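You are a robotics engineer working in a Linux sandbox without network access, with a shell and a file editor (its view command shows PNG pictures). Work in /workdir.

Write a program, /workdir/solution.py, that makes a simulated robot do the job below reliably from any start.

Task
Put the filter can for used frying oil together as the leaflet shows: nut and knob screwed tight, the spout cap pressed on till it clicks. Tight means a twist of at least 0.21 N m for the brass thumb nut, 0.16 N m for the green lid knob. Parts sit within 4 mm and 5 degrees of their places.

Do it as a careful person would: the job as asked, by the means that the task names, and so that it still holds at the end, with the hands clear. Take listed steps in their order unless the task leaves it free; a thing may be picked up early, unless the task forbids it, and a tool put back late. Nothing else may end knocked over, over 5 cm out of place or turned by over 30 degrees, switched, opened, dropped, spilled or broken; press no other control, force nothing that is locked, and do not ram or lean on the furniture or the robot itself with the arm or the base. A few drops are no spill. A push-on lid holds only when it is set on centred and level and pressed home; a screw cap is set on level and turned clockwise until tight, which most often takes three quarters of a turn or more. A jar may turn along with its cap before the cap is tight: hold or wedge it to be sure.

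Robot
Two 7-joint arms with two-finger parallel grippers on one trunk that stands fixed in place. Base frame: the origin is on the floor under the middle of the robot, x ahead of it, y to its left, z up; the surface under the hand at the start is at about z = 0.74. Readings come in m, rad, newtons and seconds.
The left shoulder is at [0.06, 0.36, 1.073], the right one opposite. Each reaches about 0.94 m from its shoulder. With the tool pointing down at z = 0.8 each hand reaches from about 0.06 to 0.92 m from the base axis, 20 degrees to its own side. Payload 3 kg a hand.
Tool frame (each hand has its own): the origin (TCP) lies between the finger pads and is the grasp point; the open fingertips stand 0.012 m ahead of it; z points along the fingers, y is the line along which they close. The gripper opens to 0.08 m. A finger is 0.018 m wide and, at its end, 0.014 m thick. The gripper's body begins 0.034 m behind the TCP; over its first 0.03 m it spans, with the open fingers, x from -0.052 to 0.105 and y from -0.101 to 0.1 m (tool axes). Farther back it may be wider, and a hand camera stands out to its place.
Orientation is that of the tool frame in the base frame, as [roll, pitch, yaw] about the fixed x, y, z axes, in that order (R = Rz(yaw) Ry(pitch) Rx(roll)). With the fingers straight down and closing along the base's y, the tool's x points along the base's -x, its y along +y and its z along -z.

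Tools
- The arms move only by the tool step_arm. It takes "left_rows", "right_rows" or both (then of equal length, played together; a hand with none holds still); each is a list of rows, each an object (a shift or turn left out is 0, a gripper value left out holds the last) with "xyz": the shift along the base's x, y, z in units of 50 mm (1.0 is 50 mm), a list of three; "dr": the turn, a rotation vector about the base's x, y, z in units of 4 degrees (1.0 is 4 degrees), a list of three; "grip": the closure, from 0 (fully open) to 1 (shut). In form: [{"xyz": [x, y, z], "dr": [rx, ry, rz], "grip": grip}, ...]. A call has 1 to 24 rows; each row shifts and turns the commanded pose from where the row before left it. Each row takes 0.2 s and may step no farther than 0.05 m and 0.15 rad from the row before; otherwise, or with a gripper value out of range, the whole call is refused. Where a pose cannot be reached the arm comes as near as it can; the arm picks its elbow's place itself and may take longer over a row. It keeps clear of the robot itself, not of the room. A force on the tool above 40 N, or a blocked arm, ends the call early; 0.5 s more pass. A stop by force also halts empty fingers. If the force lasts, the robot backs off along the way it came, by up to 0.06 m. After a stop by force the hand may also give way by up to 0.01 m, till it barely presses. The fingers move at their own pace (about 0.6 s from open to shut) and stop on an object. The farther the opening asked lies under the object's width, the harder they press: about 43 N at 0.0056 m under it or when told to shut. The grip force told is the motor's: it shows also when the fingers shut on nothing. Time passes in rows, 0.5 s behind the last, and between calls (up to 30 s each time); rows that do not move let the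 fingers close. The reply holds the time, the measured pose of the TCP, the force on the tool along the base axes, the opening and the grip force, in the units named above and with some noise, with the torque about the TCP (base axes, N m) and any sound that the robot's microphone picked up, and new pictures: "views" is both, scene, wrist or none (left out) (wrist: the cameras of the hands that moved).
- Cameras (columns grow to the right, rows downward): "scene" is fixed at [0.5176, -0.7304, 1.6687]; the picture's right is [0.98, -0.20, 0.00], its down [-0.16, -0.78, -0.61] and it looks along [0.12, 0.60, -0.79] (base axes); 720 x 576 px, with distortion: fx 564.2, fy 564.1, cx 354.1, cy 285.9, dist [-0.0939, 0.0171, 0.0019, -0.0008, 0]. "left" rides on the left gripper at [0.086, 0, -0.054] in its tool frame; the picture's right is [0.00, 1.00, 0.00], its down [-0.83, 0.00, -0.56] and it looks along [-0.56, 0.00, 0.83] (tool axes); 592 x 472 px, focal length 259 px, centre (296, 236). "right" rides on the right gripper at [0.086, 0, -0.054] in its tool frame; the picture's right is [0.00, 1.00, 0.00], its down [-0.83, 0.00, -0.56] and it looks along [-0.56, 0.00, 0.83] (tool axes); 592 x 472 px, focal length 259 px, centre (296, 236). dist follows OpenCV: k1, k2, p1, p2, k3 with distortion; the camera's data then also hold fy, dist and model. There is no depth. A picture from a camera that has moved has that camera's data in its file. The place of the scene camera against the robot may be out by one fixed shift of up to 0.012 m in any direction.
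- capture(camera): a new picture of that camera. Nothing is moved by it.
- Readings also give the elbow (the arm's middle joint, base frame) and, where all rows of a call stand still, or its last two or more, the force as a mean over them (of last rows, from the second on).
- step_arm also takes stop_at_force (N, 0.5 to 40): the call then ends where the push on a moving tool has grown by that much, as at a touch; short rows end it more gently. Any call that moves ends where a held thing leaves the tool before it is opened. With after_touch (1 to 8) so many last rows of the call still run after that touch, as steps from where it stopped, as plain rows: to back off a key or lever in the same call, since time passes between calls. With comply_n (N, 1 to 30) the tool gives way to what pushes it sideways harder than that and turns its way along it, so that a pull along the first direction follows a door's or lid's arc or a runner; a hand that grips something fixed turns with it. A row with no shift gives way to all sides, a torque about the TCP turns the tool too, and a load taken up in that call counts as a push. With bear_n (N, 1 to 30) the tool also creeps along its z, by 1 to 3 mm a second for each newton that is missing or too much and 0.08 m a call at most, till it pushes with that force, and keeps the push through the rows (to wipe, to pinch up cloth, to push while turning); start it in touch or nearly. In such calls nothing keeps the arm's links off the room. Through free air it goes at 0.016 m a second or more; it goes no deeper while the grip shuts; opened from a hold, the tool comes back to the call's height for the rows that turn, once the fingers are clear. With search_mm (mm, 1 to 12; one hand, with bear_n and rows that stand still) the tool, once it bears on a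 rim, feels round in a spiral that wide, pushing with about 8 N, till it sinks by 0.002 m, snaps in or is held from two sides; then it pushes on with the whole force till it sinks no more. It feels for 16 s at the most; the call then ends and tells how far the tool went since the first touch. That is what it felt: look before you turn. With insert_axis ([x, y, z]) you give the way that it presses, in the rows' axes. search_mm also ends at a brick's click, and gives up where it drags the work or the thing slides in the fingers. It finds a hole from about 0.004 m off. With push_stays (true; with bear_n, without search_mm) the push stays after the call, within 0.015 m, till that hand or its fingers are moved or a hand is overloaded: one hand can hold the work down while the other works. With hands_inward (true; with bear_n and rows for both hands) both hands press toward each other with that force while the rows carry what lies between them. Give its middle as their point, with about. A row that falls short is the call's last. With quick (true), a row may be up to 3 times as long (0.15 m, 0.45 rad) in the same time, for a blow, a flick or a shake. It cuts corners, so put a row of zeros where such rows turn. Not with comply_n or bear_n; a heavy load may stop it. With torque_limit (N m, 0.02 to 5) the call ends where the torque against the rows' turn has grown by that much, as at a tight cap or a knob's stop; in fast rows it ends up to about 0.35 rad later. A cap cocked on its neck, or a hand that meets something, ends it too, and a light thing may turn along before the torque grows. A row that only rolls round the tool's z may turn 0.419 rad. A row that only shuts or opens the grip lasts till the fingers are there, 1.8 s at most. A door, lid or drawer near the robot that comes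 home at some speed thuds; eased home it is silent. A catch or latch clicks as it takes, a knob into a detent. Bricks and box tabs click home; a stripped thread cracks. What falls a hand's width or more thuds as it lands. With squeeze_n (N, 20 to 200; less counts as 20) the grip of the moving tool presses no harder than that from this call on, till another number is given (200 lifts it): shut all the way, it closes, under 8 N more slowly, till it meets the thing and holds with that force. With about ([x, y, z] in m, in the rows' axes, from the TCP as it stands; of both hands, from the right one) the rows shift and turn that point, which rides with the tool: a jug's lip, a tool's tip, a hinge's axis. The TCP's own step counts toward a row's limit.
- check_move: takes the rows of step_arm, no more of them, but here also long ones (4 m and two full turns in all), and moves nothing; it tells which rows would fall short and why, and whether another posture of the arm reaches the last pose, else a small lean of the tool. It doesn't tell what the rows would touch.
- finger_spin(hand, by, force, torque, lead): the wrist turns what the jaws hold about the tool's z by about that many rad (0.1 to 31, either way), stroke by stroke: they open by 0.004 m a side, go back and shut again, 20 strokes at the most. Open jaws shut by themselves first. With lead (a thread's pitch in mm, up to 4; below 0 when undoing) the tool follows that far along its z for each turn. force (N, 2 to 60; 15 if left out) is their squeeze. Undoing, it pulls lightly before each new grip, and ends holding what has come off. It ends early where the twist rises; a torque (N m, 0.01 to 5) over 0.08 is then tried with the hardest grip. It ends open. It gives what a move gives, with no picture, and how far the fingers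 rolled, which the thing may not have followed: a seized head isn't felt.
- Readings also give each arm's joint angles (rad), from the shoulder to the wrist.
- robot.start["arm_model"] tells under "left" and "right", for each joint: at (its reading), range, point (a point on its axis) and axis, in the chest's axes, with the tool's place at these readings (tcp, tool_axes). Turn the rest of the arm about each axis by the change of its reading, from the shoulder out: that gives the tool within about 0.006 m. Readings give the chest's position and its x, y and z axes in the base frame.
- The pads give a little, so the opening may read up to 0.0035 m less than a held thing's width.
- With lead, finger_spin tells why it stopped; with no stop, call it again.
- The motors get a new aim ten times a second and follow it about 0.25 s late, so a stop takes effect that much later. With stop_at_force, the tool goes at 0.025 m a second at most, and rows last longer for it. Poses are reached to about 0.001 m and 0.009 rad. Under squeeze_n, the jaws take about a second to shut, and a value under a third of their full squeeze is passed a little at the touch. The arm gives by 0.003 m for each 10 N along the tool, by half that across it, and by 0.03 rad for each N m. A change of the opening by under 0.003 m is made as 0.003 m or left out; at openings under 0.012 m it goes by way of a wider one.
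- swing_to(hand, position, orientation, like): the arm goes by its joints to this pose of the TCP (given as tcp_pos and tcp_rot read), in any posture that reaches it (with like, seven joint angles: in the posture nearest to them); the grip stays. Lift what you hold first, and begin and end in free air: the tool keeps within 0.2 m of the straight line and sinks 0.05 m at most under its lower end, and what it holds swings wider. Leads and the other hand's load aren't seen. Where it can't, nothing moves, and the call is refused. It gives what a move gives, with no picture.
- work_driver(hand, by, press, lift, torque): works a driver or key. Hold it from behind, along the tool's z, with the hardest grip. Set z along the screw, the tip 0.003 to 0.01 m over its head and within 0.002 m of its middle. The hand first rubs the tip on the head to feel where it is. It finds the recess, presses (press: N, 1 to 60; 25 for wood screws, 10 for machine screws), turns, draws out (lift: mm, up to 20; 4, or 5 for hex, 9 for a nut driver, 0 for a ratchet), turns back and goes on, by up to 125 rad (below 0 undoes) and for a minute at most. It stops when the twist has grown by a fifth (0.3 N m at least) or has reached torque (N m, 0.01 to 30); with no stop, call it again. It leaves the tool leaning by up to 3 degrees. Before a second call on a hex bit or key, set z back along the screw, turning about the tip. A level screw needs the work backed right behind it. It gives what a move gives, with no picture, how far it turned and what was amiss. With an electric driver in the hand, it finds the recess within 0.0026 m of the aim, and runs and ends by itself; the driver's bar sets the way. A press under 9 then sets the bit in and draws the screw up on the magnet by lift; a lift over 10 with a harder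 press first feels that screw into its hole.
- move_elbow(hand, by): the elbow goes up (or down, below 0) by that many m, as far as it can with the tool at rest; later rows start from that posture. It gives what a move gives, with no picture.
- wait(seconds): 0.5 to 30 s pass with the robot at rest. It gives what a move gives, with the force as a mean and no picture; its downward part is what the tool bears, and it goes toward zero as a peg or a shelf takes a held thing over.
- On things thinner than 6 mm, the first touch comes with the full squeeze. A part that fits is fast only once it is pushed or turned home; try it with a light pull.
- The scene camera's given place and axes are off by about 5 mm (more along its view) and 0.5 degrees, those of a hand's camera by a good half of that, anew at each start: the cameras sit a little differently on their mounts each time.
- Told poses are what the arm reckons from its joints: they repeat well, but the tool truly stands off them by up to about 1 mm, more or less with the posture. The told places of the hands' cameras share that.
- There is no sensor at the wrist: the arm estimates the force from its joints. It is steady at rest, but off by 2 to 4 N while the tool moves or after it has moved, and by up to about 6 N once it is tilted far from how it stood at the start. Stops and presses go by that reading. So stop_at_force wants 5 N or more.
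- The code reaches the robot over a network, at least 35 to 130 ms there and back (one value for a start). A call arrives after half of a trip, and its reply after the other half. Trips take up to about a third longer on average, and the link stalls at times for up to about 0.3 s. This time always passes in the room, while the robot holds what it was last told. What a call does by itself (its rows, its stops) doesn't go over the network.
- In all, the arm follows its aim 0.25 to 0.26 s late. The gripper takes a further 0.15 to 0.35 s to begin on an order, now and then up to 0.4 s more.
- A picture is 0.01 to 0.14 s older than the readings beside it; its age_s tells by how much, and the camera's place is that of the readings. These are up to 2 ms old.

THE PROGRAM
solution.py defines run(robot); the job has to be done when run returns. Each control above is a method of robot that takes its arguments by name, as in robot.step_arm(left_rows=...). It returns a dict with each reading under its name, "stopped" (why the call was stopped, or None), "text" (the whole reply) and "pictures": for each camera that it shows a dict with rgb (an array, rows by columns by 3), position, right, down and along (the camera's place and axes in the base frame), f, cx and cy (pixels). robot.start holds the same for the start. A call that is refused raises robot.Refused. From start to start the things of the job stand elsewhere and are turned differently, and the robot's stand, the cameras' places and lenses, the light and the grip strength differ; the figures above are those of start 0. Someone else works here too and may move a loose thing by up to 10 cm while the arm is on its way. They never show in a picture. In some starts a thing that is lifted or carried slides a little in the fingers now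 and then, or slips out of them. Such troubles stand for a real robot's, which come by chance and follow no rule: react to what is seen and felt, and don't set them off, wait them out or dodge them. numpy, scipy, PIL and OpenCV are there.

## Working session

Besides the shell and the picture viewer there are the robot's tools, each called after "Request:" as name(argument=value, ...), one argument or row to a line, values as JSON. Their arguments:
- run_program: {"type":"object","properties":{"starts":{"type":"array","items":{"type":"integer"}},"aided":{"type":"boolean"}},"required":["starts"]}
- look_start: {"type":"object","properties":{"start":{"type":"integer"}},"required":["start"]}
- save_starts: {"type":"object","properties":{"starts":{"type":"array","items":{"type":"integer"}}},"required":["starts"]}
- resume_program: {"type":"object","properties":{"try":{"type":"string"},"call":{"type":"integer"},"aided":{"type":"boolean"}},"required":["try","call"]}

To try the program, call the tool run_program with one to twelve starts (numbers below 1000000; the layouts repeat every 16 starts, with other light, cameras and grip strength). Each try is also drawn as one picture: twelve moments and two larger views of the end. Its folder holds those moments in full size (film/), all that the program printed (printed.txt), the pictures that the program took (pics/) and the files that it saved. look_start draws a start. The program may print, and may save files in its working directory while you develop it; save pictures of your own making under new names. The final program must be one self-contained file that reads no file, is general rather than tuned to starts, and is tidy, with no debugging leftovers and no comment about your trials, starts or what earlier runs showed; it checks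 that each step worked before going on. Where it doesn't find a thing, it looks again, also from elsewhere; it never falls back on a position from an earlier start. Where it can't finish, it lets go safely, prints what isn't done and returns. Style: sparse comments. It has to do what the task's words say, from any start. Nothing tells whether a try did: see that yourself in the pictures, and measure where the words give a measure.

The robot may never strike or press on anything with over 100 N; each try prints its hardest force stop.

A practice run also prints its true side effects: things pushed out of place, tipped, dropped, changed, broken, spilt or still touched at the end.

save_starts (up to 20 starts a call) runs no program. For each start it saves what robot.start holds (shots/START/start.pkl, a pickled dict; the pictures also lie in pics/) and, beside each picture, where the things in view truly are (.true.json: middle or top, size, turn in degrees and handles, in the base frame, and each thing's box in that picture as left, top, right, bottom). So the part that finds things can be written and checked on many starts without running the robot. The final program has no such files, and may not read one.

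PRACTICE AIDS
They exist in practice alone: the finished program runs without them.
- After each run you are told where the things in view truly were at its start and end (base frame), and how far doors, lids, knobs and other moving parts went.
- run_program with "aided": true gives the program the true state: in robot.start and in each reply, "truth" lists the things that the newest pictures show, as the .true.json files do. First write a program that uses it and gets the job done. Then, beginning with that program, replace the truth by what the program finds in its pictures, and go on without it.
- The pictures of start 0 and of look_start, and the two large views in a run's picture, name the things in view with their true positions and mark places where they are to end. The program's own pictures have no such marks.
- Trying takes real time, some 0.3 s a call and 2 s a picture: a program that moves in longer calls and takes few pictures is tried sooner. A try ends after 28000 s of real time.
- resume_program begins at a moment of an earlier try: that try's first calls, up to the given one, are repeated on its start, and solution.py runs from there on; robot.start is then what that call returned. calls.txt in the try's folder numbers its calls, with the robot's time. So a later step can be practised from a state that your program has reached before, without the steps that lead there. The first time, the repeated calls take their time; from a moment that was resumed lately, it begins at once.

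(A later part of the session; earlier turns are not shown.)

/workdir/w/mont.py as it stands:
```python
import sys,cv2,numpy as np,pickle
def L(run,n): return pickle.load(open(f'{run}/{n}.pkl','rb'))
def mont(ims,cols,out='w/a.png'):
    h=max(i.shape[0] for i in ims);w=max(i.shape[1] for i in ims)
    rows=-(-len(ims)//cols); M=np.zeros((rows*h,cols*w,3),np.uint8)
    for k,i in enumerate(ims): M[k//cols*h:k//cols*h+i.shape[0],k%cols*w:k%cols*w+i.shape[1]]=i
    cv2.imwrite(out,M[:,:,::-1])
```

```bash
cd /workdir && ls . src w && cat src/a_base.py src/b_parts.py
```

```text
.:
pics
runs
shots
solution.py
src
start0
w

src:
a_base.py
b_parts.py
c_camera.py
d_fit.py
e_find.py

w:
a.png
b.png
build.py
bundle.pkl
bundle.py
cal1.py
cal4L.npy
cal4R.npy
collect.py
fing.pkl
fing2.py
fingfit.py
fz.py
geo.py
lib0.py
mont.py
off.py
ov1.py
ov2.py
ov3.py
ov4.py
poses.pkl
sc0.png
sc1.png
sc2.png
sc3.png
t.py
"""Puts the filter can together: bowl, cartridge, nut, sieve, lid, knob, spout cap."""
from collections import namedtuple
from functools import cached_property
from itertools import product

import cv2
import numpy as np
from scipy.spatial.transform import Rotation

MM, DEG = 0.001, np.pi / 180
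TABLE, BOARD = 0.74, 0.008
UP = np.array([0.0, 0.0, 1.0])
DOWN = np.diag([-1.0, 1.0, -1.0])
SIDE = {"left": 1, "right": -1}
OTHER = {"left": "right", "right": "left"}
norm = np.linalg.norm


class Trouble(Exception):
    """A step did not work out and may be tried again."""


def vec(*values):
    return np.array(values, float)


def unit(v):
    return v / (norm(v, axis=-1, keepdims=True) + 1e-12)


def flat(v):
    return v * [1, 1, 0]


def heading(angle):
    return np.stack([np.cos(angle), np.sin(angle), 0 * angle], -1)


def circle(n):
    return heading(np.arange(n) * 2 * np.pi / n)


def bearing(v):
    return np.arctan2(v[1], v[0])


def wrap(angle):
    return (angle + np.pi) % (2 * np.pi) - np.pi


def rot(rotvec):
    return Rotation.from_rotvec(rotvec).as_matrix()


def rotvec(R):
    return Rotation.from_matrix(R).as_rotvec()


def between(a, b):
    return np.arccos(np.clip(a @ b, -1, 1))


def swing(a, b):
    """The least rotation that takes direction a to direction b."""
    axis = np.cross(a, b)
    if norm(axis) < 1e-9:
        axis = np.cross(a, [0.6, 0.64, 0.48])
    return rot(unit(axis) * between(a, b))


class Pose(namedtuple("Pose", "foot axis")):
    """Where a round part is: the middle of its underside, and its upward axis."""

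    def at(self, height):
        return self.foot + height * self.axis

    def tilt(self):
        return between(self.axis, UP)

    def out_of(self, p, R):
        return Pose(p + R @ self.foot, R @ self.axis)

    def into(self, p, R):
        return Pose((self.foot - p) @ R, self.axis @ R)
class Part:
    """A solid of revolution.

    outline: its section as (radius, height) corners in mm, counter-clockwise.
    rings: the corners that show as edges, each with its brighter side (1 inside, -1 outside, 0 either).
    walls: the corners from which an outer wall rises.
    seat: the height of its underside above the can's, once it is fitted.
    """

    def __init__(self, name, outline, rings, walls, seat):
        self.name, self.rings, self.walls = name, rings, walls
        self.outline, self.seat = np.array(outline) * MM, seat * MM
        self.radius, self.height = self.outline.max(0)
        self.small = self.radius < 0.04
        self.run = np.roll(self.outline, -1, 0) - self.outline

    def middle(self, pose):
        return pose.at(self.height / 2)

    @cached_property
    def skin(self):
        rings = [a + run * t for a, run in zip(self.outline, self.run)
                 for t in np.linspace(0, 1, int(norm(run) / 0.009) + 1, endpoint=False)]
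        return np.vstack([r * circle(max(12, int(r / MM))) + h * UP for r, h in rings])

    def surface(self, pose):
        return pose.foot + self.skin @ swing(UP, pose.axis).T

    def contour(self, pose, eye, spacing):
        """Points on the edges seen from eye, with their tangents and brighter sides."""
        frame = swing(UP, pose.axis)
        e = (eye - pose.foot) @ frame
        points, tangents, sides = [], [], []
        for k, side in self.rings.items():
            r, h = self.outline[k]
            n = int(np.clip(2 * np.pi * r / spacing, 10, 110))
            a = np.arange(n) * 2 * np.pi / n
            points.append(r * heading(a) + h * UP)
            tangents.append(heading(a + np.pi / 2) * np.sign(e[2] - h))
            sides.append(np.full(n, side))
        for k in self.walls:
            (r, h), (dr, dh) = self.outline[k], self.run[k]
            cos = (r + (e[2] - h) * dr / dh) / (norm(e[:2]) + 1e-9)
            if abs(cos) < 1:
                t = np.linspace(0.15, 0.85, int(np.clip(dh * np.sqrt(1 - cos ** 2) / spacing, 2, 14)))[:, None]
                for a in bearing(e) + np.arccos(cos) * vec(1, -1):
                    points.append((r + t * dr) * heading(a) + (h + t * dh) * UP)
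                    tangents.append(np.tile(unit(dr * heading(a) + dh * UP), (len(t), 1)))
                    sides.append(np.zeros(len(t)))
        return pose.foot + np.vstack(points) @ frame.T, np.vstack(tangents) @ frame.T, np.concatenate(sides)

    def hides(self, pose, points, eye):
        """Whether the part lies between each of the points and eye."""
        frame = swing(UP, pose.axis)
        o, d = (points - pose.foot) @ frame, unit(eye - points) @ frame
        (r0, h0), (dr, dh) = self.outline.T, self.run.T
        u, v = dh * r0 + dr * (o[:, 2:] - h0), dr * d[:, 2:]
        a = dh ** 2 * (d[:, :2] ** 2).sum(1)[:, None] - v * v
        b = dh ** 2 * (o[:, :2] * d[:, :2]).sum(1)[:, None] - u * v
        c = dh ** 2 * (o[:, :2] ** 2).sum(1)[:, None] - u * u
        disc = np.where(dh == 0, 0, b * b - a * c)
        hidden = np.zeros(len(points), bool)
        for sign in (1, -1):
            t = (sign * np.sqrt(np.abs(disc)) - b) / (a + 1e-30)
            q = o[:, None] + t[..., None] * d[:, None]
            s = ((norm(q[..., :2], axis=2) - r0) * dr + (q[..., 2] - h0) * dh) / (dr ** 2 + dh ** 2)
            met = (disc >= 0) & ((u + v * t) * dh >= 0) & (s > 0) & (s < 1)
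            hidden |= (met & (t > 0.8 * MM)).any(1)
        return hidden


CAN = Part("can", [(0, 0), (57, 0), (59.8, 2.5), (60.1, 110), (57.4, 110), (57.4, 3), (0, 3)],
           {2: 0, 3: 1, 4: -1}, [2], 0)
BOWL = Part("bowl", [(0, 0), (50, 0), (55, 28), (66, 33), (66.6, 80), (64.2, 80), (64, 35), (52, 30),
                     (31, 21), (31, 4), (3.3, 4), (3.3, 44.5), (0, 44.5)],
            {4: 1, 5: -1, 8: 0, 11: 0}, [], 80)
CARTRIDGE = Part("cartridge", [(4.5, 0), (26, 0), (29, 3.5), (29, 27), (28.1, 28), (6.1, 28), (4.5, 26)],
                 {2: 0, 4: 0, 5: 0}, [2], 84)
NUT = Part("nut", [(3.5, 0), (8, 0), (8, 5), (14.6, 5), (14.8, 18), (3.5, 18)],
           {1: 0, 3: 0, 4: 0, 5: 0}, [3], 112)
SIEVE = Part("sieve", [(0, 0), (55, 0), (62, 24.5), (70, 24.5), (70.2, 27), (59.7, 26.7), (54, 3), (0, 3)],
             {4: 0, 5: 0}, [], 136)
LID = Part("lid", [(56, 0), (58, 0), (58, 8), (68, 8), (68.2, 11), (12.9, 17), (12.9, 26.6), (3, 26.6), (3, 37),
                   (0, 37), (0, 14), (56, 9)],
           {4: 0, 5: 0, 6: 0}, [5], 156)
KNOB = Part("knob", [(0, 0), (11.3, 0), (11.3, 15), (15.5, 15.5), (15.7, 27), (12, 29), (0, 30)],
            {1: 0, 3: 0, 4: 0}, [1, 3], 182)
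CAP = Part("cap", [(7.5, 0), (11, 0), (11, 17.2), (9, 18), (0, 18), (0, 16), (7.5, 16)],
           {0: 0, 1: 0, 2: 0}, [1], 96)
SPOUT = Part("spout", [(0, 0), (9.5, 0), (9.5, 5), (7.2, 5), (7.2, 17), (5, 17), (5, 7), (0, 7)],
             {2: 0, 3: 0, 4: 0, 5: 0}, [3], 91)
STEPS = [BOWL, CARTRIDGE, NUT, SIEVE, LID, KNOB, CAP]
SPOUT_REACH = 0.1055
```

```bash
cd /workdir && cat src/c_camera.py src/d_fit.py
```

```text
LENS = vec(0.086, 0, -0.054)
LENS_AXES = np.array([[0, 1, 0], [-0.82707, 0, -0.5621], [-0.5621, 0, 0.82707]]).T
# The white outline of a finger as its hand's camera sees it: pairs of ends, in mm from the pad's face.
FINGER_EDGES = np.array([
    [(8.47, 9.2, 10.79), (8.18, 14.32, 10.9)], [(8.71, 14.42, 10.32), (9.08, 14.33, -8.55)],
    [(9.3, 15.99, -6.11), (10.52, 25.16, -21.91)], [(10.55, 25.14, -21.93), (10.51, 25.19, -34.0)],
    [(8.92, 9.23, -8.03), (8.88, 9.04, 10.34)], [(-8.99, 7.71, -5.46), (9.59, 7.81, -5.27)],
    [(-9.66, 12.23, -13.06), (-9.11, 7.81, -5.37)]]) * MM
FINGER_BOXES = np.array([
    [(-10, -0.5, -9.5), (10, 15.5, 12)], [(-11, 7, -14), (11, 21.5, -5)],
    [(-11, 11, -21), (11, 25.5, -12)], [(-12, 8, -40), (12, 26.5, -18)], [(-22, -45, -90), (22, 110, -34)]]) * MM
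# Ranges of log brightness, hue and chroma.
COLOURS = {
    "can": ((-0.6, 1.2), (-10, 45), (0.06, 0.45)), "bowl": ((-3, 2), (-180, 180), (0, 0.3)),
    "cartridge": ((-0.4, 1.2), (0, 38), (0.26, 0.8)), "nut": ((-1.5, 1.2), (-8, 18), (0.55, 3)),
    "sieve": ((0.05, 2), (-180, 180), (0, 0.16)), "lid": ((0.3, 2), (-180, 180), (0, 0.3)),
    "knob": ((-1.5, 0.6), (-120, -78), (0.12, 0.8)), "cap": ((-1.2, 1.2), (17, 45), (0.6, 3)),
    "purple board": ((-0.7, 0.7), (145, 175), (0.17, 0.7)), "green board": ((-0.7, 0.7), (-80, -55), (0.15, 0.5)),
    "paper": ((0.2, 2), (-180, 180), (0, 0.25)), "handle": ((-3, -0.25), (-180, 180), (0, 0.3)),
    "table": ((-0.6, 0.4), (-180, 180), (0, 0.09))}


def sample(image, uv):
    grid = uv.reshape(-1, uv.shape[-2], 2).astype(np.float32)
    values = cv2.remap(image, grid[..., 0], grid[..., 1], cv2.INTER_LINEAR, borderMode=cv2.BORDER_REPLICATE)
    return values.reshape(uv.shape[:-1] + image.shape[2:])


def robust_step(J, misfit, prior, offset):
    """One Gauss-Newton step that gives little weight to stray points; prior pulls offset to zero."""
    weight = 1 / (1 + misfit ** 2 / 4) ** 2
    H = (J.T * weight) @ J + prior
    return np.linalg.solve(H, (J.T * weight) @ misfit - prior @ offset)


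class Sight:
    """The geometry of a hand's camera at one pose of that hand."""

    def __init__(self, camera, p, R, opening):
        self.camera, self.tool, self.opening = camera, (p, R), opening
        self.f, self.centre, self.size = camera.f, camera.centre, camera.size
        self.mount(camera.shift)

    def mount(self, shift):
        p, R = self.tool
        self.eye, self.axes = p + R @ (LENS + shift[:3]), R @ LENS_AXES @ rot(shift[3:])

    def pixel(self, points):
        q = (points - self.eye) @ self.axes
        return q[..., :2] / np.maximum(q[..., 2:], 1e-4) * self.f + self.centre

    def ray(self, uv):
        d = (uv - self.centre) / self.f
        return np.concatenate([d, np.ones_like(d[..., :1])], -1) @ self.axes.T

    def on_level(self, uv, z):
        d = self.ray(uv)
        return self.eye + d * (z - self.eye[2]) / np.minimum(d[..., 2:], -1e-3)

    def inside(self, uv):
        return ((uv > 3) & (uv < self.size - 4)).all(-1)

    def shows(self, points):
        """Whether the points are in the picture and clear of the hand's own fingers."""
        p, R = self.tool
        o, eye = (points - p) @ R, (self.eye - p) @ R
        boxes = FINGER_BOXES + [0, self.opening / 2, 0]
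        boxes = np.vstack([boxes, boxes * [1, -1, 1]])
        t = (boxes - o[:, None, None]) / (eye - o + 1e-12)[:, None, None]
        hit = np.maximum(t.min(2).max(2), 0) < t.max(2).min(2)
        return self.inside(self.pixel(points)) & ~hit.any(1)


class View(Sight):
    """A picture taken from a sight."""

    def __init__(self, camera, p, R, opening, rgb):
        super().__init__(camera, p, R, opening)
        self.smooth = cv2.GaussianBlur(rgb.astype(np.float32), (0, 0), 0.7)
        self.tones = self.smooth @ np.float32([[0.33, 1.1, 0.35], [0.34, -1.1, 0.35], [0.33, 0, -0.7]])

    @cached_property
    def free(self):
        """The pixels that the hand's own fingers leave free."""
        p, R = self.tool
        mask = np.ones(self.smooth.shape[:2], np.uint8)
        for box, side in product(FINGER_BOXES + [0, self.opening / 2, 0], (1, -1)):
            corners = np.array(list(product(*box.T))) * [1, side, 1]
            corners[:, 2] = np.maximum(corners[:, 2], -0.05)
            cv2.fillConvexPoly(mask, cv2.convexHull(self.pixel(p + corners @ R.T).astype(np.int32)), 0)
        return cv2.erode(mask, np.ones((5, 5), np.uint8)) > 0

    @cached_property
    def colours(self):
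        """Log brightness, hue (degrees from yellow toward red) and chroma, all against the table's grey."""
        r, g, b = cv2.split(np.log((self.smooth + 10) / (self.camera.grey + 10)))
        red, yellow = r - g, (r + g) / 2 - b
        return cv2.merge([(r + g + b) / 3, np.degrees(np.arctan2(red, yellow)), np.hypot(red, yellow)])

    def mask(self, name):
        return cv2.inRange(self.colours, *zip(*COLOURS[name])) > 0

    def across(self, points, tangents):
        """The pixels of edge points, the edges' normals there, and pixels along those per metre of shift."""
        uv = self.pixel(points)
        t = unit(self.pixel(points + 1e-4 * tangents) - uv)
        n = np.stack([-t[:, 1], t[:, 0]], 1)
        depth = (points - self.eye) @ self.axes[:, 2:]
        slope = np.c_[n * self.f, -(n * (uv - self.centre)).sum(1)] / depth
        return uv, n, slope @ self.axes.T

    def contrast(self, uv, n, side, reach):
        """How much of an edge there is at half-pixel steps along each normal, from 0 to 1."""
        s = np.arange(-2 * reach - 2, 2 * reach + 3) / 2
        tones = sample(self.tones, uv[:, None] + n[:, None] * s[:, None])
        step = tones[:, :-4] - tones[:, 4:]
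        size = norm(step, axis=2) * (step[..., 0] * side[:, None] >= 0)
        return s[2:-2], size ** 2 / (size ** 2 + 1.2 * (tones[:, 2:-2, 0] + 20))

    def edges(self, uv, n, side, reach):
        """The offsets of the likeliest edges along the normals, and their strengths."""
        s, c = self.contrast(uv, n, side, reach + 1)
        peak = (c[:, 1:-1] >= c[:, :-2]) & (c[:, 1:-1] > c[:, 2:])
        worth = peak * c[:, 1:-1] * np.exp(-0.5 * (s[1:-1] / (0.8 * reach)) ** 2)
        k, i = worth.argmax(1), np.arange(len(uv))
        a, b, d = (np.sqrt(c[i, k + j] / (1 - c[i, k + j])) for j in range(3))
        fine = np.clip(0.5 * (a - d) / (a - 2 * b + d - 1e-9), -0.5, 0.5)
        return s[k + 1] + fine / 2, c[i, k + 1] * peak[i, k]


class Camera:
    """What a hand's camera is found to be like: its place on its mount, and the table's colour in it."""

    def __init__(self, picture):
        self.f, self.centre = picture["f"], vec(picture["cx"], picture["cy"]) - 0.5
        self.size = vec(*picture["rgb"].shape[1::-1])
        self.shift, self.grey = np.zeros(6), np.full(3, 100, np.float32)

    @staticmethod
    def finger_edges(view):
        t = np.linspace(0.15, 0.85, 9)[:, None, None]
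        a, b = FINGER_EDGES[:, 0], FINGER_EDGES[:, 1]
        points = (a + t * (b - a)).reshape(-1, 3) + [0, view.opening / 2, 0]
        tangents = np.tile(unit(b - a), (len(t), 1))
        p, R = view.tool
        return p + np.vstack([points, points * [1, -1, 1]]) @ R.T, np.vstack([tangents, tangents * [-1, 1, -1]]) @ R.T

    def calibrate(self, views):
        """Finds the mount from the fingers in the pictures; returns the share of their edges that fit."""
        grid = np.array(list(product(np.arange(-14, 15, 1.5) * MM, repeat=3)))
        score = 0
        for view in views:
            view.mount(np.zeros(6))
            points, tangents = self.finger_edges(view)
            n = view.across(points, tangents)[1]
            uv = view.pixel(points - (grid @ view.tool[1].T)[:, None])
            grey = cv2.GaussianBlur(view.tones[..., 0], (0, 0), 1.3)
            score += np.clip(sample(grey, uv + 2 * n) - sample(grey, uv - 2 * n), 0, 60).sum(1)
        self.shift = np.r_[grid[score.argmax()], 0, 0, 0]
        prior = np.diag(vec(4 * MM, 4 * MM, 4 * MM, 0.25 * DEG, 0.25 * DEG, 0.25 * DEG) ** -2)
        for reach in (5, 4, 3, 2, 2, 2, 2):
            J, misfit = [], []
            for view in views:
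                view.mount(self.shift)
                points, tangents = self.finger_edges(view)
                uv, n, slope = view.across(points, tangents)
                off, strength = view.edges(uv, n, -np.ones(len(uv)), reach)
                use = (strength > 0.5) & view.inside(uv + [0, 20])
                J.append(np.c_[-slope @ view.tool[1], np.cross(slope, points - view.eye) @ view.axes][use])
                misfit.append(off[use])
            noise = 0.15 * reach
            misfit = np.concatenate(misfit)
            self.shift = self.shift + robust_step(np.vstack(J) / noise, misfit / noise, prior, self.shift)
        floor = np.array([(x, y, TABLE) for x in np.arange(0.4, 0.85, 0.02) for y in np.arange(-0.45, 0.5, 0.02)])
        seen = []
        for view in views:
            view.mount(self.shift)
            seen.append(sample(view.smooth, view.pixel(floor[view.shows(floor)])))
        seen = np.vstack(seen) + 1
        cast = np.median(seen / seen.mean(1, keepdims=True), 0)
        self.grey = np.float32(cast * np.median(seen.mean(1)))
        return (np.abs(misfit) < 0.7).sum() / (len(views) * len(points))
def seen_contour(part, pose, view, others):
    spacing = 3.5 * norm(part.middle(pose) - view.eye) / view.f
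    points, tangents, sides = part.contour(pose, view.eye, spacing)
    keep = view.shows(points) & ~part.hides(pose, points, view.eye)
    for other, place in others:
        keep &= ~other.hides(place, points, view.eye)
    return points[keep], tangents[keep], sides[keep]


def shift_to_fit(part, pose, views, others, span):
    """The pose, shifted along the table by up to span to where its edges fit best."""
    steps = np.linspace(-span, span, 21)
    shifts = np.array([(x, y, 0) for x in steps for y in steps])
    score = -norm(shifts, axis=1) / span
    for view in views:
        points, tangents, sides = seen_contour(part, pose, view, others)
        if len(points):
            uv, n, slope = view.across(points, tangents)
            off = shifts @ slope.T
            s, c = view.contrast(uv, n, sides, int(min(np.abs(off).max(), 80)) + 1)
            c = cv2.GaussianBlur(c, (9, 1), 1.5)
            score += c[np.arange(len(uv)), np.clip(np.rint((off - s[0]) * 2).astype(int), 0, len(s) - 1)].sum(1)
    return Pose(pose.foot + shifts[score.argmax()], pose.axis)


def fit(part, guess, views, others=(), give=(0.01, 0.01, 0.004), lean=(0.1, 0.1, 0.1), axes=np.eye(3),
        reaches=(5, 4, 3, 2, 2, 2)):
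    """Fits a part's edges to the pictures; give and lean tell how sure the guess is, along and about axes."""
    prior = np.zeros((6, 6))
    prior[:3, :3], prior[3:, 3:] = (axes * vec(*give) ** -2) @ axes.T, (axes * vec(*lean) ** -2) @ axes.T
    pose, moved = guess, np.zeros(6)
    for reach in reaches:
        J, misfit = [np.zeros((0, 6))], [np.zeros(0)]
        for view in views:
            points, tangents, sides = seen_contour(part, pose, view, others)
            if len(points):
                uv, n, slope = view.across(points, tangents)
                off, strength = view.edges(uv, n, sides, reach)
                sure = strength / (0.3 * reach)
                J.append(np.c_[slope, np.cross(points - part.middle(pose), slope)] * sure[:, None])
                misfit.append(off * sure)
        across = np.eye(3) - np.outer(pose.axis, pose.axis)
        J = np.vstack(J)
        moved += robust_step(np.c_[J[:, :3], J[:, 3:] @ across], np.concatenate(misfit), prior, moved)
        axis = rot(moved[3:]) @ guess.axis
        pose = Pose(part.middle(guess) + moved[:3] - axis * part.height / 2, axis)
    return pose


def support(part, pose, views, others=()):
    """For each edge point that ought to show, how well the pictures bear it out, from 0 to 1."""
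    found = [np.zeros(0)]
    for view in views:
        points, tangents, sides = seen_contour(part, pose, view, others)
        if len(points):
            off, strength = view.edges(*view.across(points, tangents)[:2], sides, 2)
            found.append(strength * np.exp(-0.5 * (off / 1.1) ** 2))
    return np.concatenate(found)


def quality(part, pose, views, others=()):
    found = support(part, pose, views, others)
    return found.sum() / (len(found) + 5)
```

```bash
cd /workdir && cat src/e_find.py w/off.py w/build.py w/collect.py
```

```text
CELL = 0.0025
GRID = np.stack(np.meshgrid(np.arange(0.2, 1.15, CELL), np.arange(-0.72, 0.78, CELL), [0.0], indexing="ij"), -1)[:, :, 0]


def from_above(view, image, z):
    """The image as it falls on the level z of the grid, and where it does."""
    uv = view.pixel(GRID + z * UP)
    known = (sample(view.free.astype(np.float32), uv) > 0.99) & view.inside(uv)
    return sample(image.astype(np.float32), uv), known.astype(np.float32)


def share_from_above(views, colour, z):
    maps = [from_above(view, view.mask(colour), z) for view in views]
    return sum(m * known for m, known in maps) / (sum(known for _, known in maps) + 0.01)


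def proposals(part, views, base, count=3):
    """Likely places of a part: small ones by their colour, large ones by their rim."""
    r, h = part.outline[part.outline[:, 0].argmax()]
    n = int((2.3 if part.small else 1.1) * r / CELL)
    x, y = np.mgrid[-n:n + 1, -n:n + 1] * CELL
    radius, total, weight = np.hypot(x, y), 0, 0.3

    def over(image, kernel):
        return cv2.filter2D(image, -1, np.float32(kernel), borderType=cv2.BORDER_CONSTANT)

    for view in views:
        if part.small:
            mask, known = from_above(view, view.mask(part.name), base + part.height / 2)
            core, around = radius < r, (radius > 1.7 * r) & (radius < 2.3 * r)
            total += over(mask * known, core / core.sum() - around / around.sum())
        else:
            grey, known = from_above(view, np.log(view.tones[..., 0] + 15), base + h)
            slope = cv2.Sobel(grey, -1, 1, 0) * 1j + cv2.Sobel(grey, -1, 0, 1)
            edge = slope ** 2 / (np.abs(slope) ** 2 + 0.3) * known
            core = np.exp(-0.5 * ((radius - r) / CELL) ** 2)
            ring = core / core.sum() * np.exp(2j * np.arctan2(y, x))
            total += over(np.float32(edge.real), ring.real) + over(np.float32(edge.imag), ring.imag)
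        weight += over(known, core / core.sum())
    score, found = total / weight, []
    while len(found) < count and score.max() > 0.06:
        found.append(GRID[np.unravel_index(score.argmax(), score.shape)] + base * UP)
        score[norm(GRID[..., :2] - found[-1][:2], axis=2) < max(0.03, 0.6 * r)] = 0
    return found


def colour_match(part, pose, views):
    """How well the part's colour fills its outline and, for a small part, keeps within it."""
    both, either = 0, 1
    for view in views:
        if view.shows(part.middle(pose)[None])[0]:
            drawn = np.zeros(view.free.shape, np.uint8)
            hull = cv2.convexHull(np.rint(view.pixel(part.surface(pose)) * 8).astype(np.int32))
            cv2.fillConvexPoly(drawn, hull, 1, shift=3)
            inside = drawn > 0
            if part.small:
                span = part.radius * view.f / norm(pose.foot - view.eye)
                cv2.polylines(drawn, [hull], True, 1, int(np.clip(span, 2, 30)), shift=3)
            coloured = view.mask(part.name) & (drawn > 0) & view.free
            both += (coloured & inside).sum()
            either += (coloured | inside & view.free).sum()
    return both / either


def resting_poses(part, spot, ground):
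    """The ways in which the part may rest at the spot, each with a bonus for being likely."""
    under = ground(spot + part.radius * circle(16))
    middle = flat(spot) + (under.mean() + part.height / 2) * UP
    yield Pose(middle - part.height / 2 * UP, UP), 0.04
    if np.ptp(under) > 0 and part not in (NUT, KNOB, CAP):
        axis = unit(UP - 0.16 * unit((under - under.mean()) @ circle(16)))
        yield Pose(middle - part.height / 2 * axis, axis), 0.03
    if part.small:
        for way in circle(12 if part in (KNOB, CAP) else 7):
            axis = unit(way + 0.25 * UP * (part is KNOB))
            yield Pose(flat(spot) + (under.min() + part.radius) * UP - part.height / 2 * axis, axis), 0
    if part in (KNOB, CAP):
        yield Pose(middle + part.height / 2 * UP, -UP), 0


def settle(part, spot, views, ground, others=()):
    """The pose near the spot that explains the pictures best, and its score."""
    ranked = []
    for pose, bonus in resting_poses(part, spot, ground):
        pose = shift_to_fit(part, pose, views, others, 0.012 if part.small else 0.02)
        ranked.append((likeness(part, pose, views, others) + bonus, pose, bonus))
    best = (0, None)
    for _, pose, bonus in sorted(ranked, key=lambda r: -r[0])[:5]:
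        pose = fit(part, pose, views, others, give=(0.01, 0.01, 0.003), lean=(0.1, 0.1, 0.25))
        best = max(best, (likeness(part, pose, views, others) + bonus, pose), key=lambda b: b[0])
    return best


def likeness(part, pose, views, others):
    edges, colour = quality(part, pose, views, others), colour_match(part, pose, views)
    return (edges + colour) / 2 if part.small else edges * min(1, colour / 0.45)


def find_board(views, colour):
    """The corners of a drying board, or None."""
    mask = np.uint8(share_from_above(views, colour, TABLE + BOARD) > 0.55)
    mask = cv2.morphologyEx(mask, cv2.MORPH_OPEN, np.ones((5, 5), np.uint8))
    outlines = [c for c in cv2.findContours(mask, cv2.RETR_EXTERNAL, cv2.CHAIN_APPROX_SIMPLE)[0]
                if cv2.contourArea(c) * CELL ** 2 > 0.003]
    if outlines:
        return GRID[0, 0, :2] + cv2.boxPoints(cv2.minAreaRect(np.vstack(outlines)))[:, ::-1] * CELL
    return None


def find_leaflet(views):
    """The middle of the leaflet's lower edge, and the level direction in which it leans away."""
    paper = np.float32(share_from_above(views, "paper", TABLE))
    along, found = np.linspace(-0.2, 0.2, 41)[:, None], []
    middles = GRID[200:330, 40:360:4].reshape(-1, 1, 3)
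    for away in heading(np.arange(-10, 11) * DEG):
        line = middles + along * np.cross(UP, away)

        def cover(depth):
            return sample(paper, ((line + depth * away - GRID[0, 0]) / CELL)[..., 1::-1]).mean(1)

        score = (cover(0.004) + cover(0.02)) / 2 - cover(-0.005) - 1.5 * (middles[:, 0, 0] - 0.8)
        score[cover(0.004) - cover(-0.005) < 0.4] = -np.inf
        found.append((score.max(), middles[score.argmax(), 0] + TABLE * UP, away))
    score, foot, away = max(found, key=lambda f: f[0])
    return (foot, away) if np.isfinite(score) else None


def find_spout(foot, views, others):
    """The level direction from the can's axis to its spout."""
    ways = circle(180)
    marks = {"can": [(75, 47), (88, 58), (100, 72), (104, 84)],
             "handle": [(-80, 92), (-92, 92), (-104, 85), (-108, 65)]}
    score = 0
    for view, (colour, places) in product(views, marks.items()):
        points = np.vstack([foot + (r * ways + h * UP) * MM for r, h in places])
        seen = view.shows(points)
        for part, pose in others:
            seen &= ~part.hides(pose, points, view.eye)
        hit = sample(view.mask(colour).astype(np.float32), view.pixel(points))
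        score += ((hit - 0.4) * seen).reshape(len(places), -1).sum(0)
    return ways[sum(np.roll(score, k) for k in range(-2, 3)).argmax()]
import sys,glob,pickle,time
sys.path.insert(0,'/workdir/w')
from build import source
from mont import mont
exec(compile(source(),'sol','exec'))
np.set_printoptions(precision=2,suppress=True,linewidth=220)
NAMES={'cream oil can':CAN,'filter bowl':BOWL,'filter cartridge':CARTRIDGE,'mesh sieve':SIEVE,'oil can lid':LID,'brass thumb nut':NUT,'green lid knob':KNOB,'spout cap':CAP}
def mkview(r,h,cam):
    v=View(cam,np.array(r[h+'_tcp_pos']),Rotation.from_euler('xyz',r[h+'_tcp_rot']).as_matrix(),r[h+'_opening'] or -.00205,r['pictures'][h]['rgb']); v.rgb=r['pictures'][h]['rgb']; return v
def loadrun(f):
    log=pickle.load(open(f,'rb')); cams={h:Camera(log[0][1]['pictures'][h]) for h in SIDE}; V={}; T={}
    for tag,r in log:
        for h in r['pictures']: V.setdefault(tag,[]).append(mkview(r,h,cams[h]))
        for t in r['truth']:
            if t['name'] in NAMES and (tag==t['name'] or t['name'] not in V): T[NAMES[t['name']]]=t
    q={h:cams[h].calibrate([v for v in V['survey']+V['park'] if v.camera is cams[h]]) for h in SIDE}
    for vs in V.values():
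        for v in vs: v.mount(v.camera.shift)
    return {NAMES.get(k,k):v for k,v in V.items()},T,cams,q
def draw(part,pose,v,size=300,others=(),half=None,extra=()):
    c=v.pixel(part.middle(pose)); half=half or 1.35*max(part.radius,part.height*.7)*v.f/norm(part.middle(pose)-v.eye)+4; z=size/2/half
    M=np.array([[z,0,-(c[0]-half)*z],[0,z,-(c[1]-half)*z]])
    im=cv2.warpAffine(v.rgb,M,(size,size),flags=cv2.INTER_CUBIC)
    for pt,ps in ((part,pose),)+tuple(extra):
        for q in v.pixel(seen_contour(pt,ps,v,others)[0])@M[:,:2].T+M[:,2]:
            cv2.circle(im,(int(q[0]*8),int(q[1]*8)),9,(255,0,0),-1,cv2.LINE_AA,3)
    return np.ascontiguousarray(im[::-1,::-1])
RUNS=sorted(glob.glob('/workdir/runs/01[78]_*/log.pkl'))
import glob,sys
def source(upto='z'):
    return '\n\n'.join(open(f).read() for f in sorted(glob.glob('/workdir/src/*.py')) if f.split('/')[-1][0]<=upto)
if __name__=='__main__':
    s=source()
    for f in sys.argv[1:]: s+='\n\n'+open(f).read()
    open('/workdir/solution.py','w').write(s)
import numpy as np, pickle
from scipy.spatial.transform import Rotation as Rot
A=np.array; D=np.radians
DOWN = np.diag([-1.0, 1.0, -1.0]); UP=A([0,0,1.])
CAM_P = np.array([0.086, 0, -0.054]); CAM_A = np.array([-0.562, 0, 0.827])
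SIDE={'left':1,'right':-1}
def rot(v): return Rot.from_rotvec(v).as_matrix()
def unit(v): return v/np.linalg.norm(v)
def wrap(a): return (a+np.pi)%(2*np.pi)-np.pi
def arm(h,p,R):
    S=A([.06,.36*SIDE[h],1.073]); z=R[:,2]; Q=p-.207*z
    f=unit((Q-S)*[1,1,0])
    for _ in range(4):
        u=unit(f-(f@z)*z); w=Q-.088*u-S; d=np.linalg.norm(w)
        dip=np.arccos(np.clip((d*d+.3928**2-.3266**2)/(2*d*.3928),-1,1))+.2116-np.arcsin(w[2]/d)
        f=np.cos(dip)*unit(w*[1,1,0])-np.sin(dip)*UP
    j7=SIDE[h]*np.arctan2(np.cross(u,R[:,0])@z,-u@R[:,0])
    return d,np.arccos(f@z),wrap(j7+.785)-.785
def run(robot):
    last=robot.start; log=[]
    def pose(h): return A(last[h+'_tcp_pos']),Rot.from_euler('xyz',last[h+'_tcp_rot']).as_matrix()
    def rows(h,p,R,n=None):
        p0,R0=pose(h); d=p-p0; w=Rot.from_matrix(R@R0.T).as_rotvec()
        n=n or max(1,int(np.ceil(max(np.linalg.norm(d)/.045,np.linalg.norm(w)/.14))))
        return [dict(xyz=(d/n/.05).tolist(),dr=(np.degrees(w)/n/4).tolist()) for _ in range(n)]
    def go(h,p,R):
        nonlocal last
        r=rows(h,p,R)
        for i in range(0,len(r),24): last=robot.step_arm(**{h+'_rows':r[i:i+24]})
        if last['stopped'] or np.linalg.norm(pose(h)[0]-p)>.003: print(h,np.round(p,3),'err',np.round(pose(h)[0]-p,4),np.round(arm(h,p,R),3),last[h+'_joint angles'],last['stopped'])
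    def still(g,views,tag):
        nonlocal last
        if g is not None: robot.step_arm(left_rows=[dict(grip=g)],right_rows=[dict(grip=g)])
        last=robot.step_arm(**{h+'_rows':[dict()] for h in views},views='wrist')
        log.append((tag,dict(last)))
    for x,g in ((.56,None),(.70,1.0)):
        for h,s in SIDE.items(): go(h,A([x,.24*s,1.10]),rot([0,D(14),0])@DOWN)
        still(g,SIDE,'survey')
    for h,s in SIDE.items(): go(h,A([.45,.38*s,1.10]),DOWN)
    still(.5,SIDE,'park')
    robot.step_arm(left_rows=[dict(grip=0.)],right_rows=[dict(grip=0.)])
    T={}
    for tag,r in log:
        for t in r['truth']: T[t['name']]=t
    for h,s in SIDE.items():
        for name,t in sorted(T.items(),key=lambda k:-s*k[1]['centre'][1]):
            c=A(t['centre'])
            if 'board' in name or c[1]*s<0: continue
            b=np.arctan2(c[1]-.36*s,c[0]-.06)
            for k,(dy,dist) in enumerate(((0,.25),(D(-65)*s,.23))):
                for pit in (0,10,20,30):
                    R=rot(D(pit)*A([np.sin(b),-np.cos(b),0]))@rot((b+dy)*UP)@DOWN
                    p=c-R@(CAM_A*dist+CAM_P)
                    p[2]=max(p[2],.90)
                    if arm(h,p,R)[0]<.70: break
                if p[0]>.84 and p[1]<-.02: continue
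                go(h,p,R); still(None,[h],name)
        go(h,A([.45,.38*s,1.10]),DOWN)
    pickle.dump(log,open('log.pkl','wb'))
```

View /workdir/start0/pics/000_scene.png

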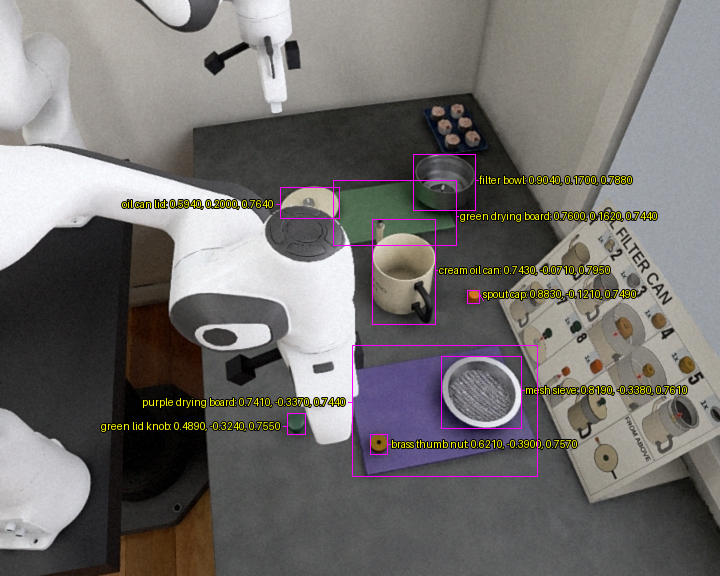

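```bash
cd /workdir && cat w/lib0.py; ls runs; cat shots/2/*scene*.true.json 2>/dev/null | head -c 3000; ls shots/2 shots/2/pics
```

```text
import numpy as np, cv2, pickle
from scipy.spatial.transform import Rotation as Rot

DOWN = np.diag([-1.0, 1.0, -1.0])
def rz(a): return Rot.from_rotvec([0, 0, a]).as_matrix()
def ry(a): return Rot.from_rotvec([0, a, 0]).as_matrix()
def rx(a): return Rot.from_rotvec([a, 0, 0]).as_matrix()
CAM_P = np.array([0.086, 0, -0.054]); CAM_A = np.array([-0.562, 0, 0.827])

class Bot:
    def __init__(s, robot):
        s.r = robot; s.last = robot.start; s.n = 0
    def pose(s, h):
        return np.array(s.last[h + '_tcp_pos']), Rot.from_euler('xyz', s.last[h + '_tcp_rot']).as_matrix()
    def rows(s, h, p, R, step=0.04, turn=0.14):
        p0, R0 = s.pose(h)
        d = np.array(p) - p0; w = Rot.from_matrix(R @ R0.T).as_rotvec()
        n = max(1, int(np.ceil(max(np.linalg.norm(d) / step, np.linalg.norm(w) / turn))))
        return [dict(xyz=(d / n / 0.05).tolist(), dr=(np.degrees(w) / n / 4).tolist()) for _ in range(n)]
    def go(s, h, p, R, step=0.04, turn=0.14, **kw):
        rows = s.rows(h, p, R, step, turn)
        for i in range(0, len(rows), 24):
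            s.last = s.r.step_arm(**{h + '_rows': rows[i:i + 24]}, **kw)
            if s.last['stopped']: print('stopped', s.last['stopped']); break
        e = s.pose(h)[0] - p
        if np.linalg.norm(e) > 0.003: print('off', e)
        return s.last
    def snap(s, h, name):
        r = s.r.capture(camera=h)
        pic = r['pictures'][h]
        pickle.dump((pic, r.get('truth'), s.pose(h) if h != 'scene' else None), open(name + '.pkl', 'wb'))
        return r
    def view(s, h, target, dist, yaw=0, pitch=0):
        R = rz(yaw) @ ry(-pitch) @ DOWN
        p = np.array(target) - R @ CAM_A * dist - R @ CAM_P
        return s.go(h, p, R)
    def T(s, name):
        tr = s.r.capture(camera='scene')['truth']
        for t in tr:
            if name in t['name']: return np.array(t['centre']), t
        for c in ('left', 'right'):
            for t in s.r.capture(camera=c)['truth']:
                if name in t['name']: return np.array(t['centre']), t
    def say(s, h, tag):
        r = s.last
        std = ('t:', 'left_', 'right_', 'chest', 'left joints', 'right joints')
        extra = [l for l in r['text'].split('\n') if not l.startswith(std)]
        print(tag, 't', r.get('t'), r[h + '_tcp_pos'], 'F', r[h + '_contact_force'], 'T', r[h + '_ft_torque'], 'op', r[h + '_opening'], r[h + '_grip_force'], extra)
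    def step(s, h, rows, tag=None, **kw):
        s.last = s.r.step_arm(**{h + '_rows': rows}, **kw)
        if tag: s.say(h, tag)
        return s.last
    def grip(s, h, w, tag=None, **kw):
        return s.step(h, [dict(grip=float(np.clip(1 - w / 0.08, 0, 1)))], tag, **kw)
    def down(s, h, d, F=6, tag=None, mm=2.0):
        n = min(24, int(np.ceil(d * 1000 / mm)))
        return s.step(h, [dict(xyz=[0, 0, -d / n / 0.05])] * n, tag, stop_at_force=F)
    def up(s, h, d):
        p, R = s.pose(h); return s.go(h, p + [0, 0, d], R, step=0.02)
    def call(s, h, name, tag, **kw):
        s.last = getattr(s.r, name)(**kw); s.say(h, tag); return s.last
D = np.radians
A = np.array
def brief(b, *names):
    tr = b.r.capture(camera='scene')['truth']
    for t in tr:
        if any(n in t['name'] for n in names): print('    ', t['name'], t['centre'], t['yaw'], t['tilt'], t['foot_top_z'], {k: v for k, v in t.items() if k not in ('name', 'centre', 'size', 'yaw', 'tilt', 'foot_top_z')} or '')
def extra(r):
    return [l[:90] for l in r['text'].split('\n') if not l.startswith(('t:', 'left', 'right', 'chest'))]
002_start4
003_start4
004_start4
005_start4
006_start4
007_start4
008_start4
009_start4
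010_start4
011_start4
012_start4
013_start4
014_start4
015_start0
015_start1
015_start4
017_start2
018_start0
018_start1
018_start10
018_start12
018_start13
018_start14
018_start15
018_start3
018_start5
018_start7
018_start8
shots/2:
pics
start.pkl

shots/2/pics:
000_left.json
000_left.png
000_left.true.json
000_right.json
000_right.png
000_right.true.json
000_scene.json
000_scene.png
000_scene.true.json
```

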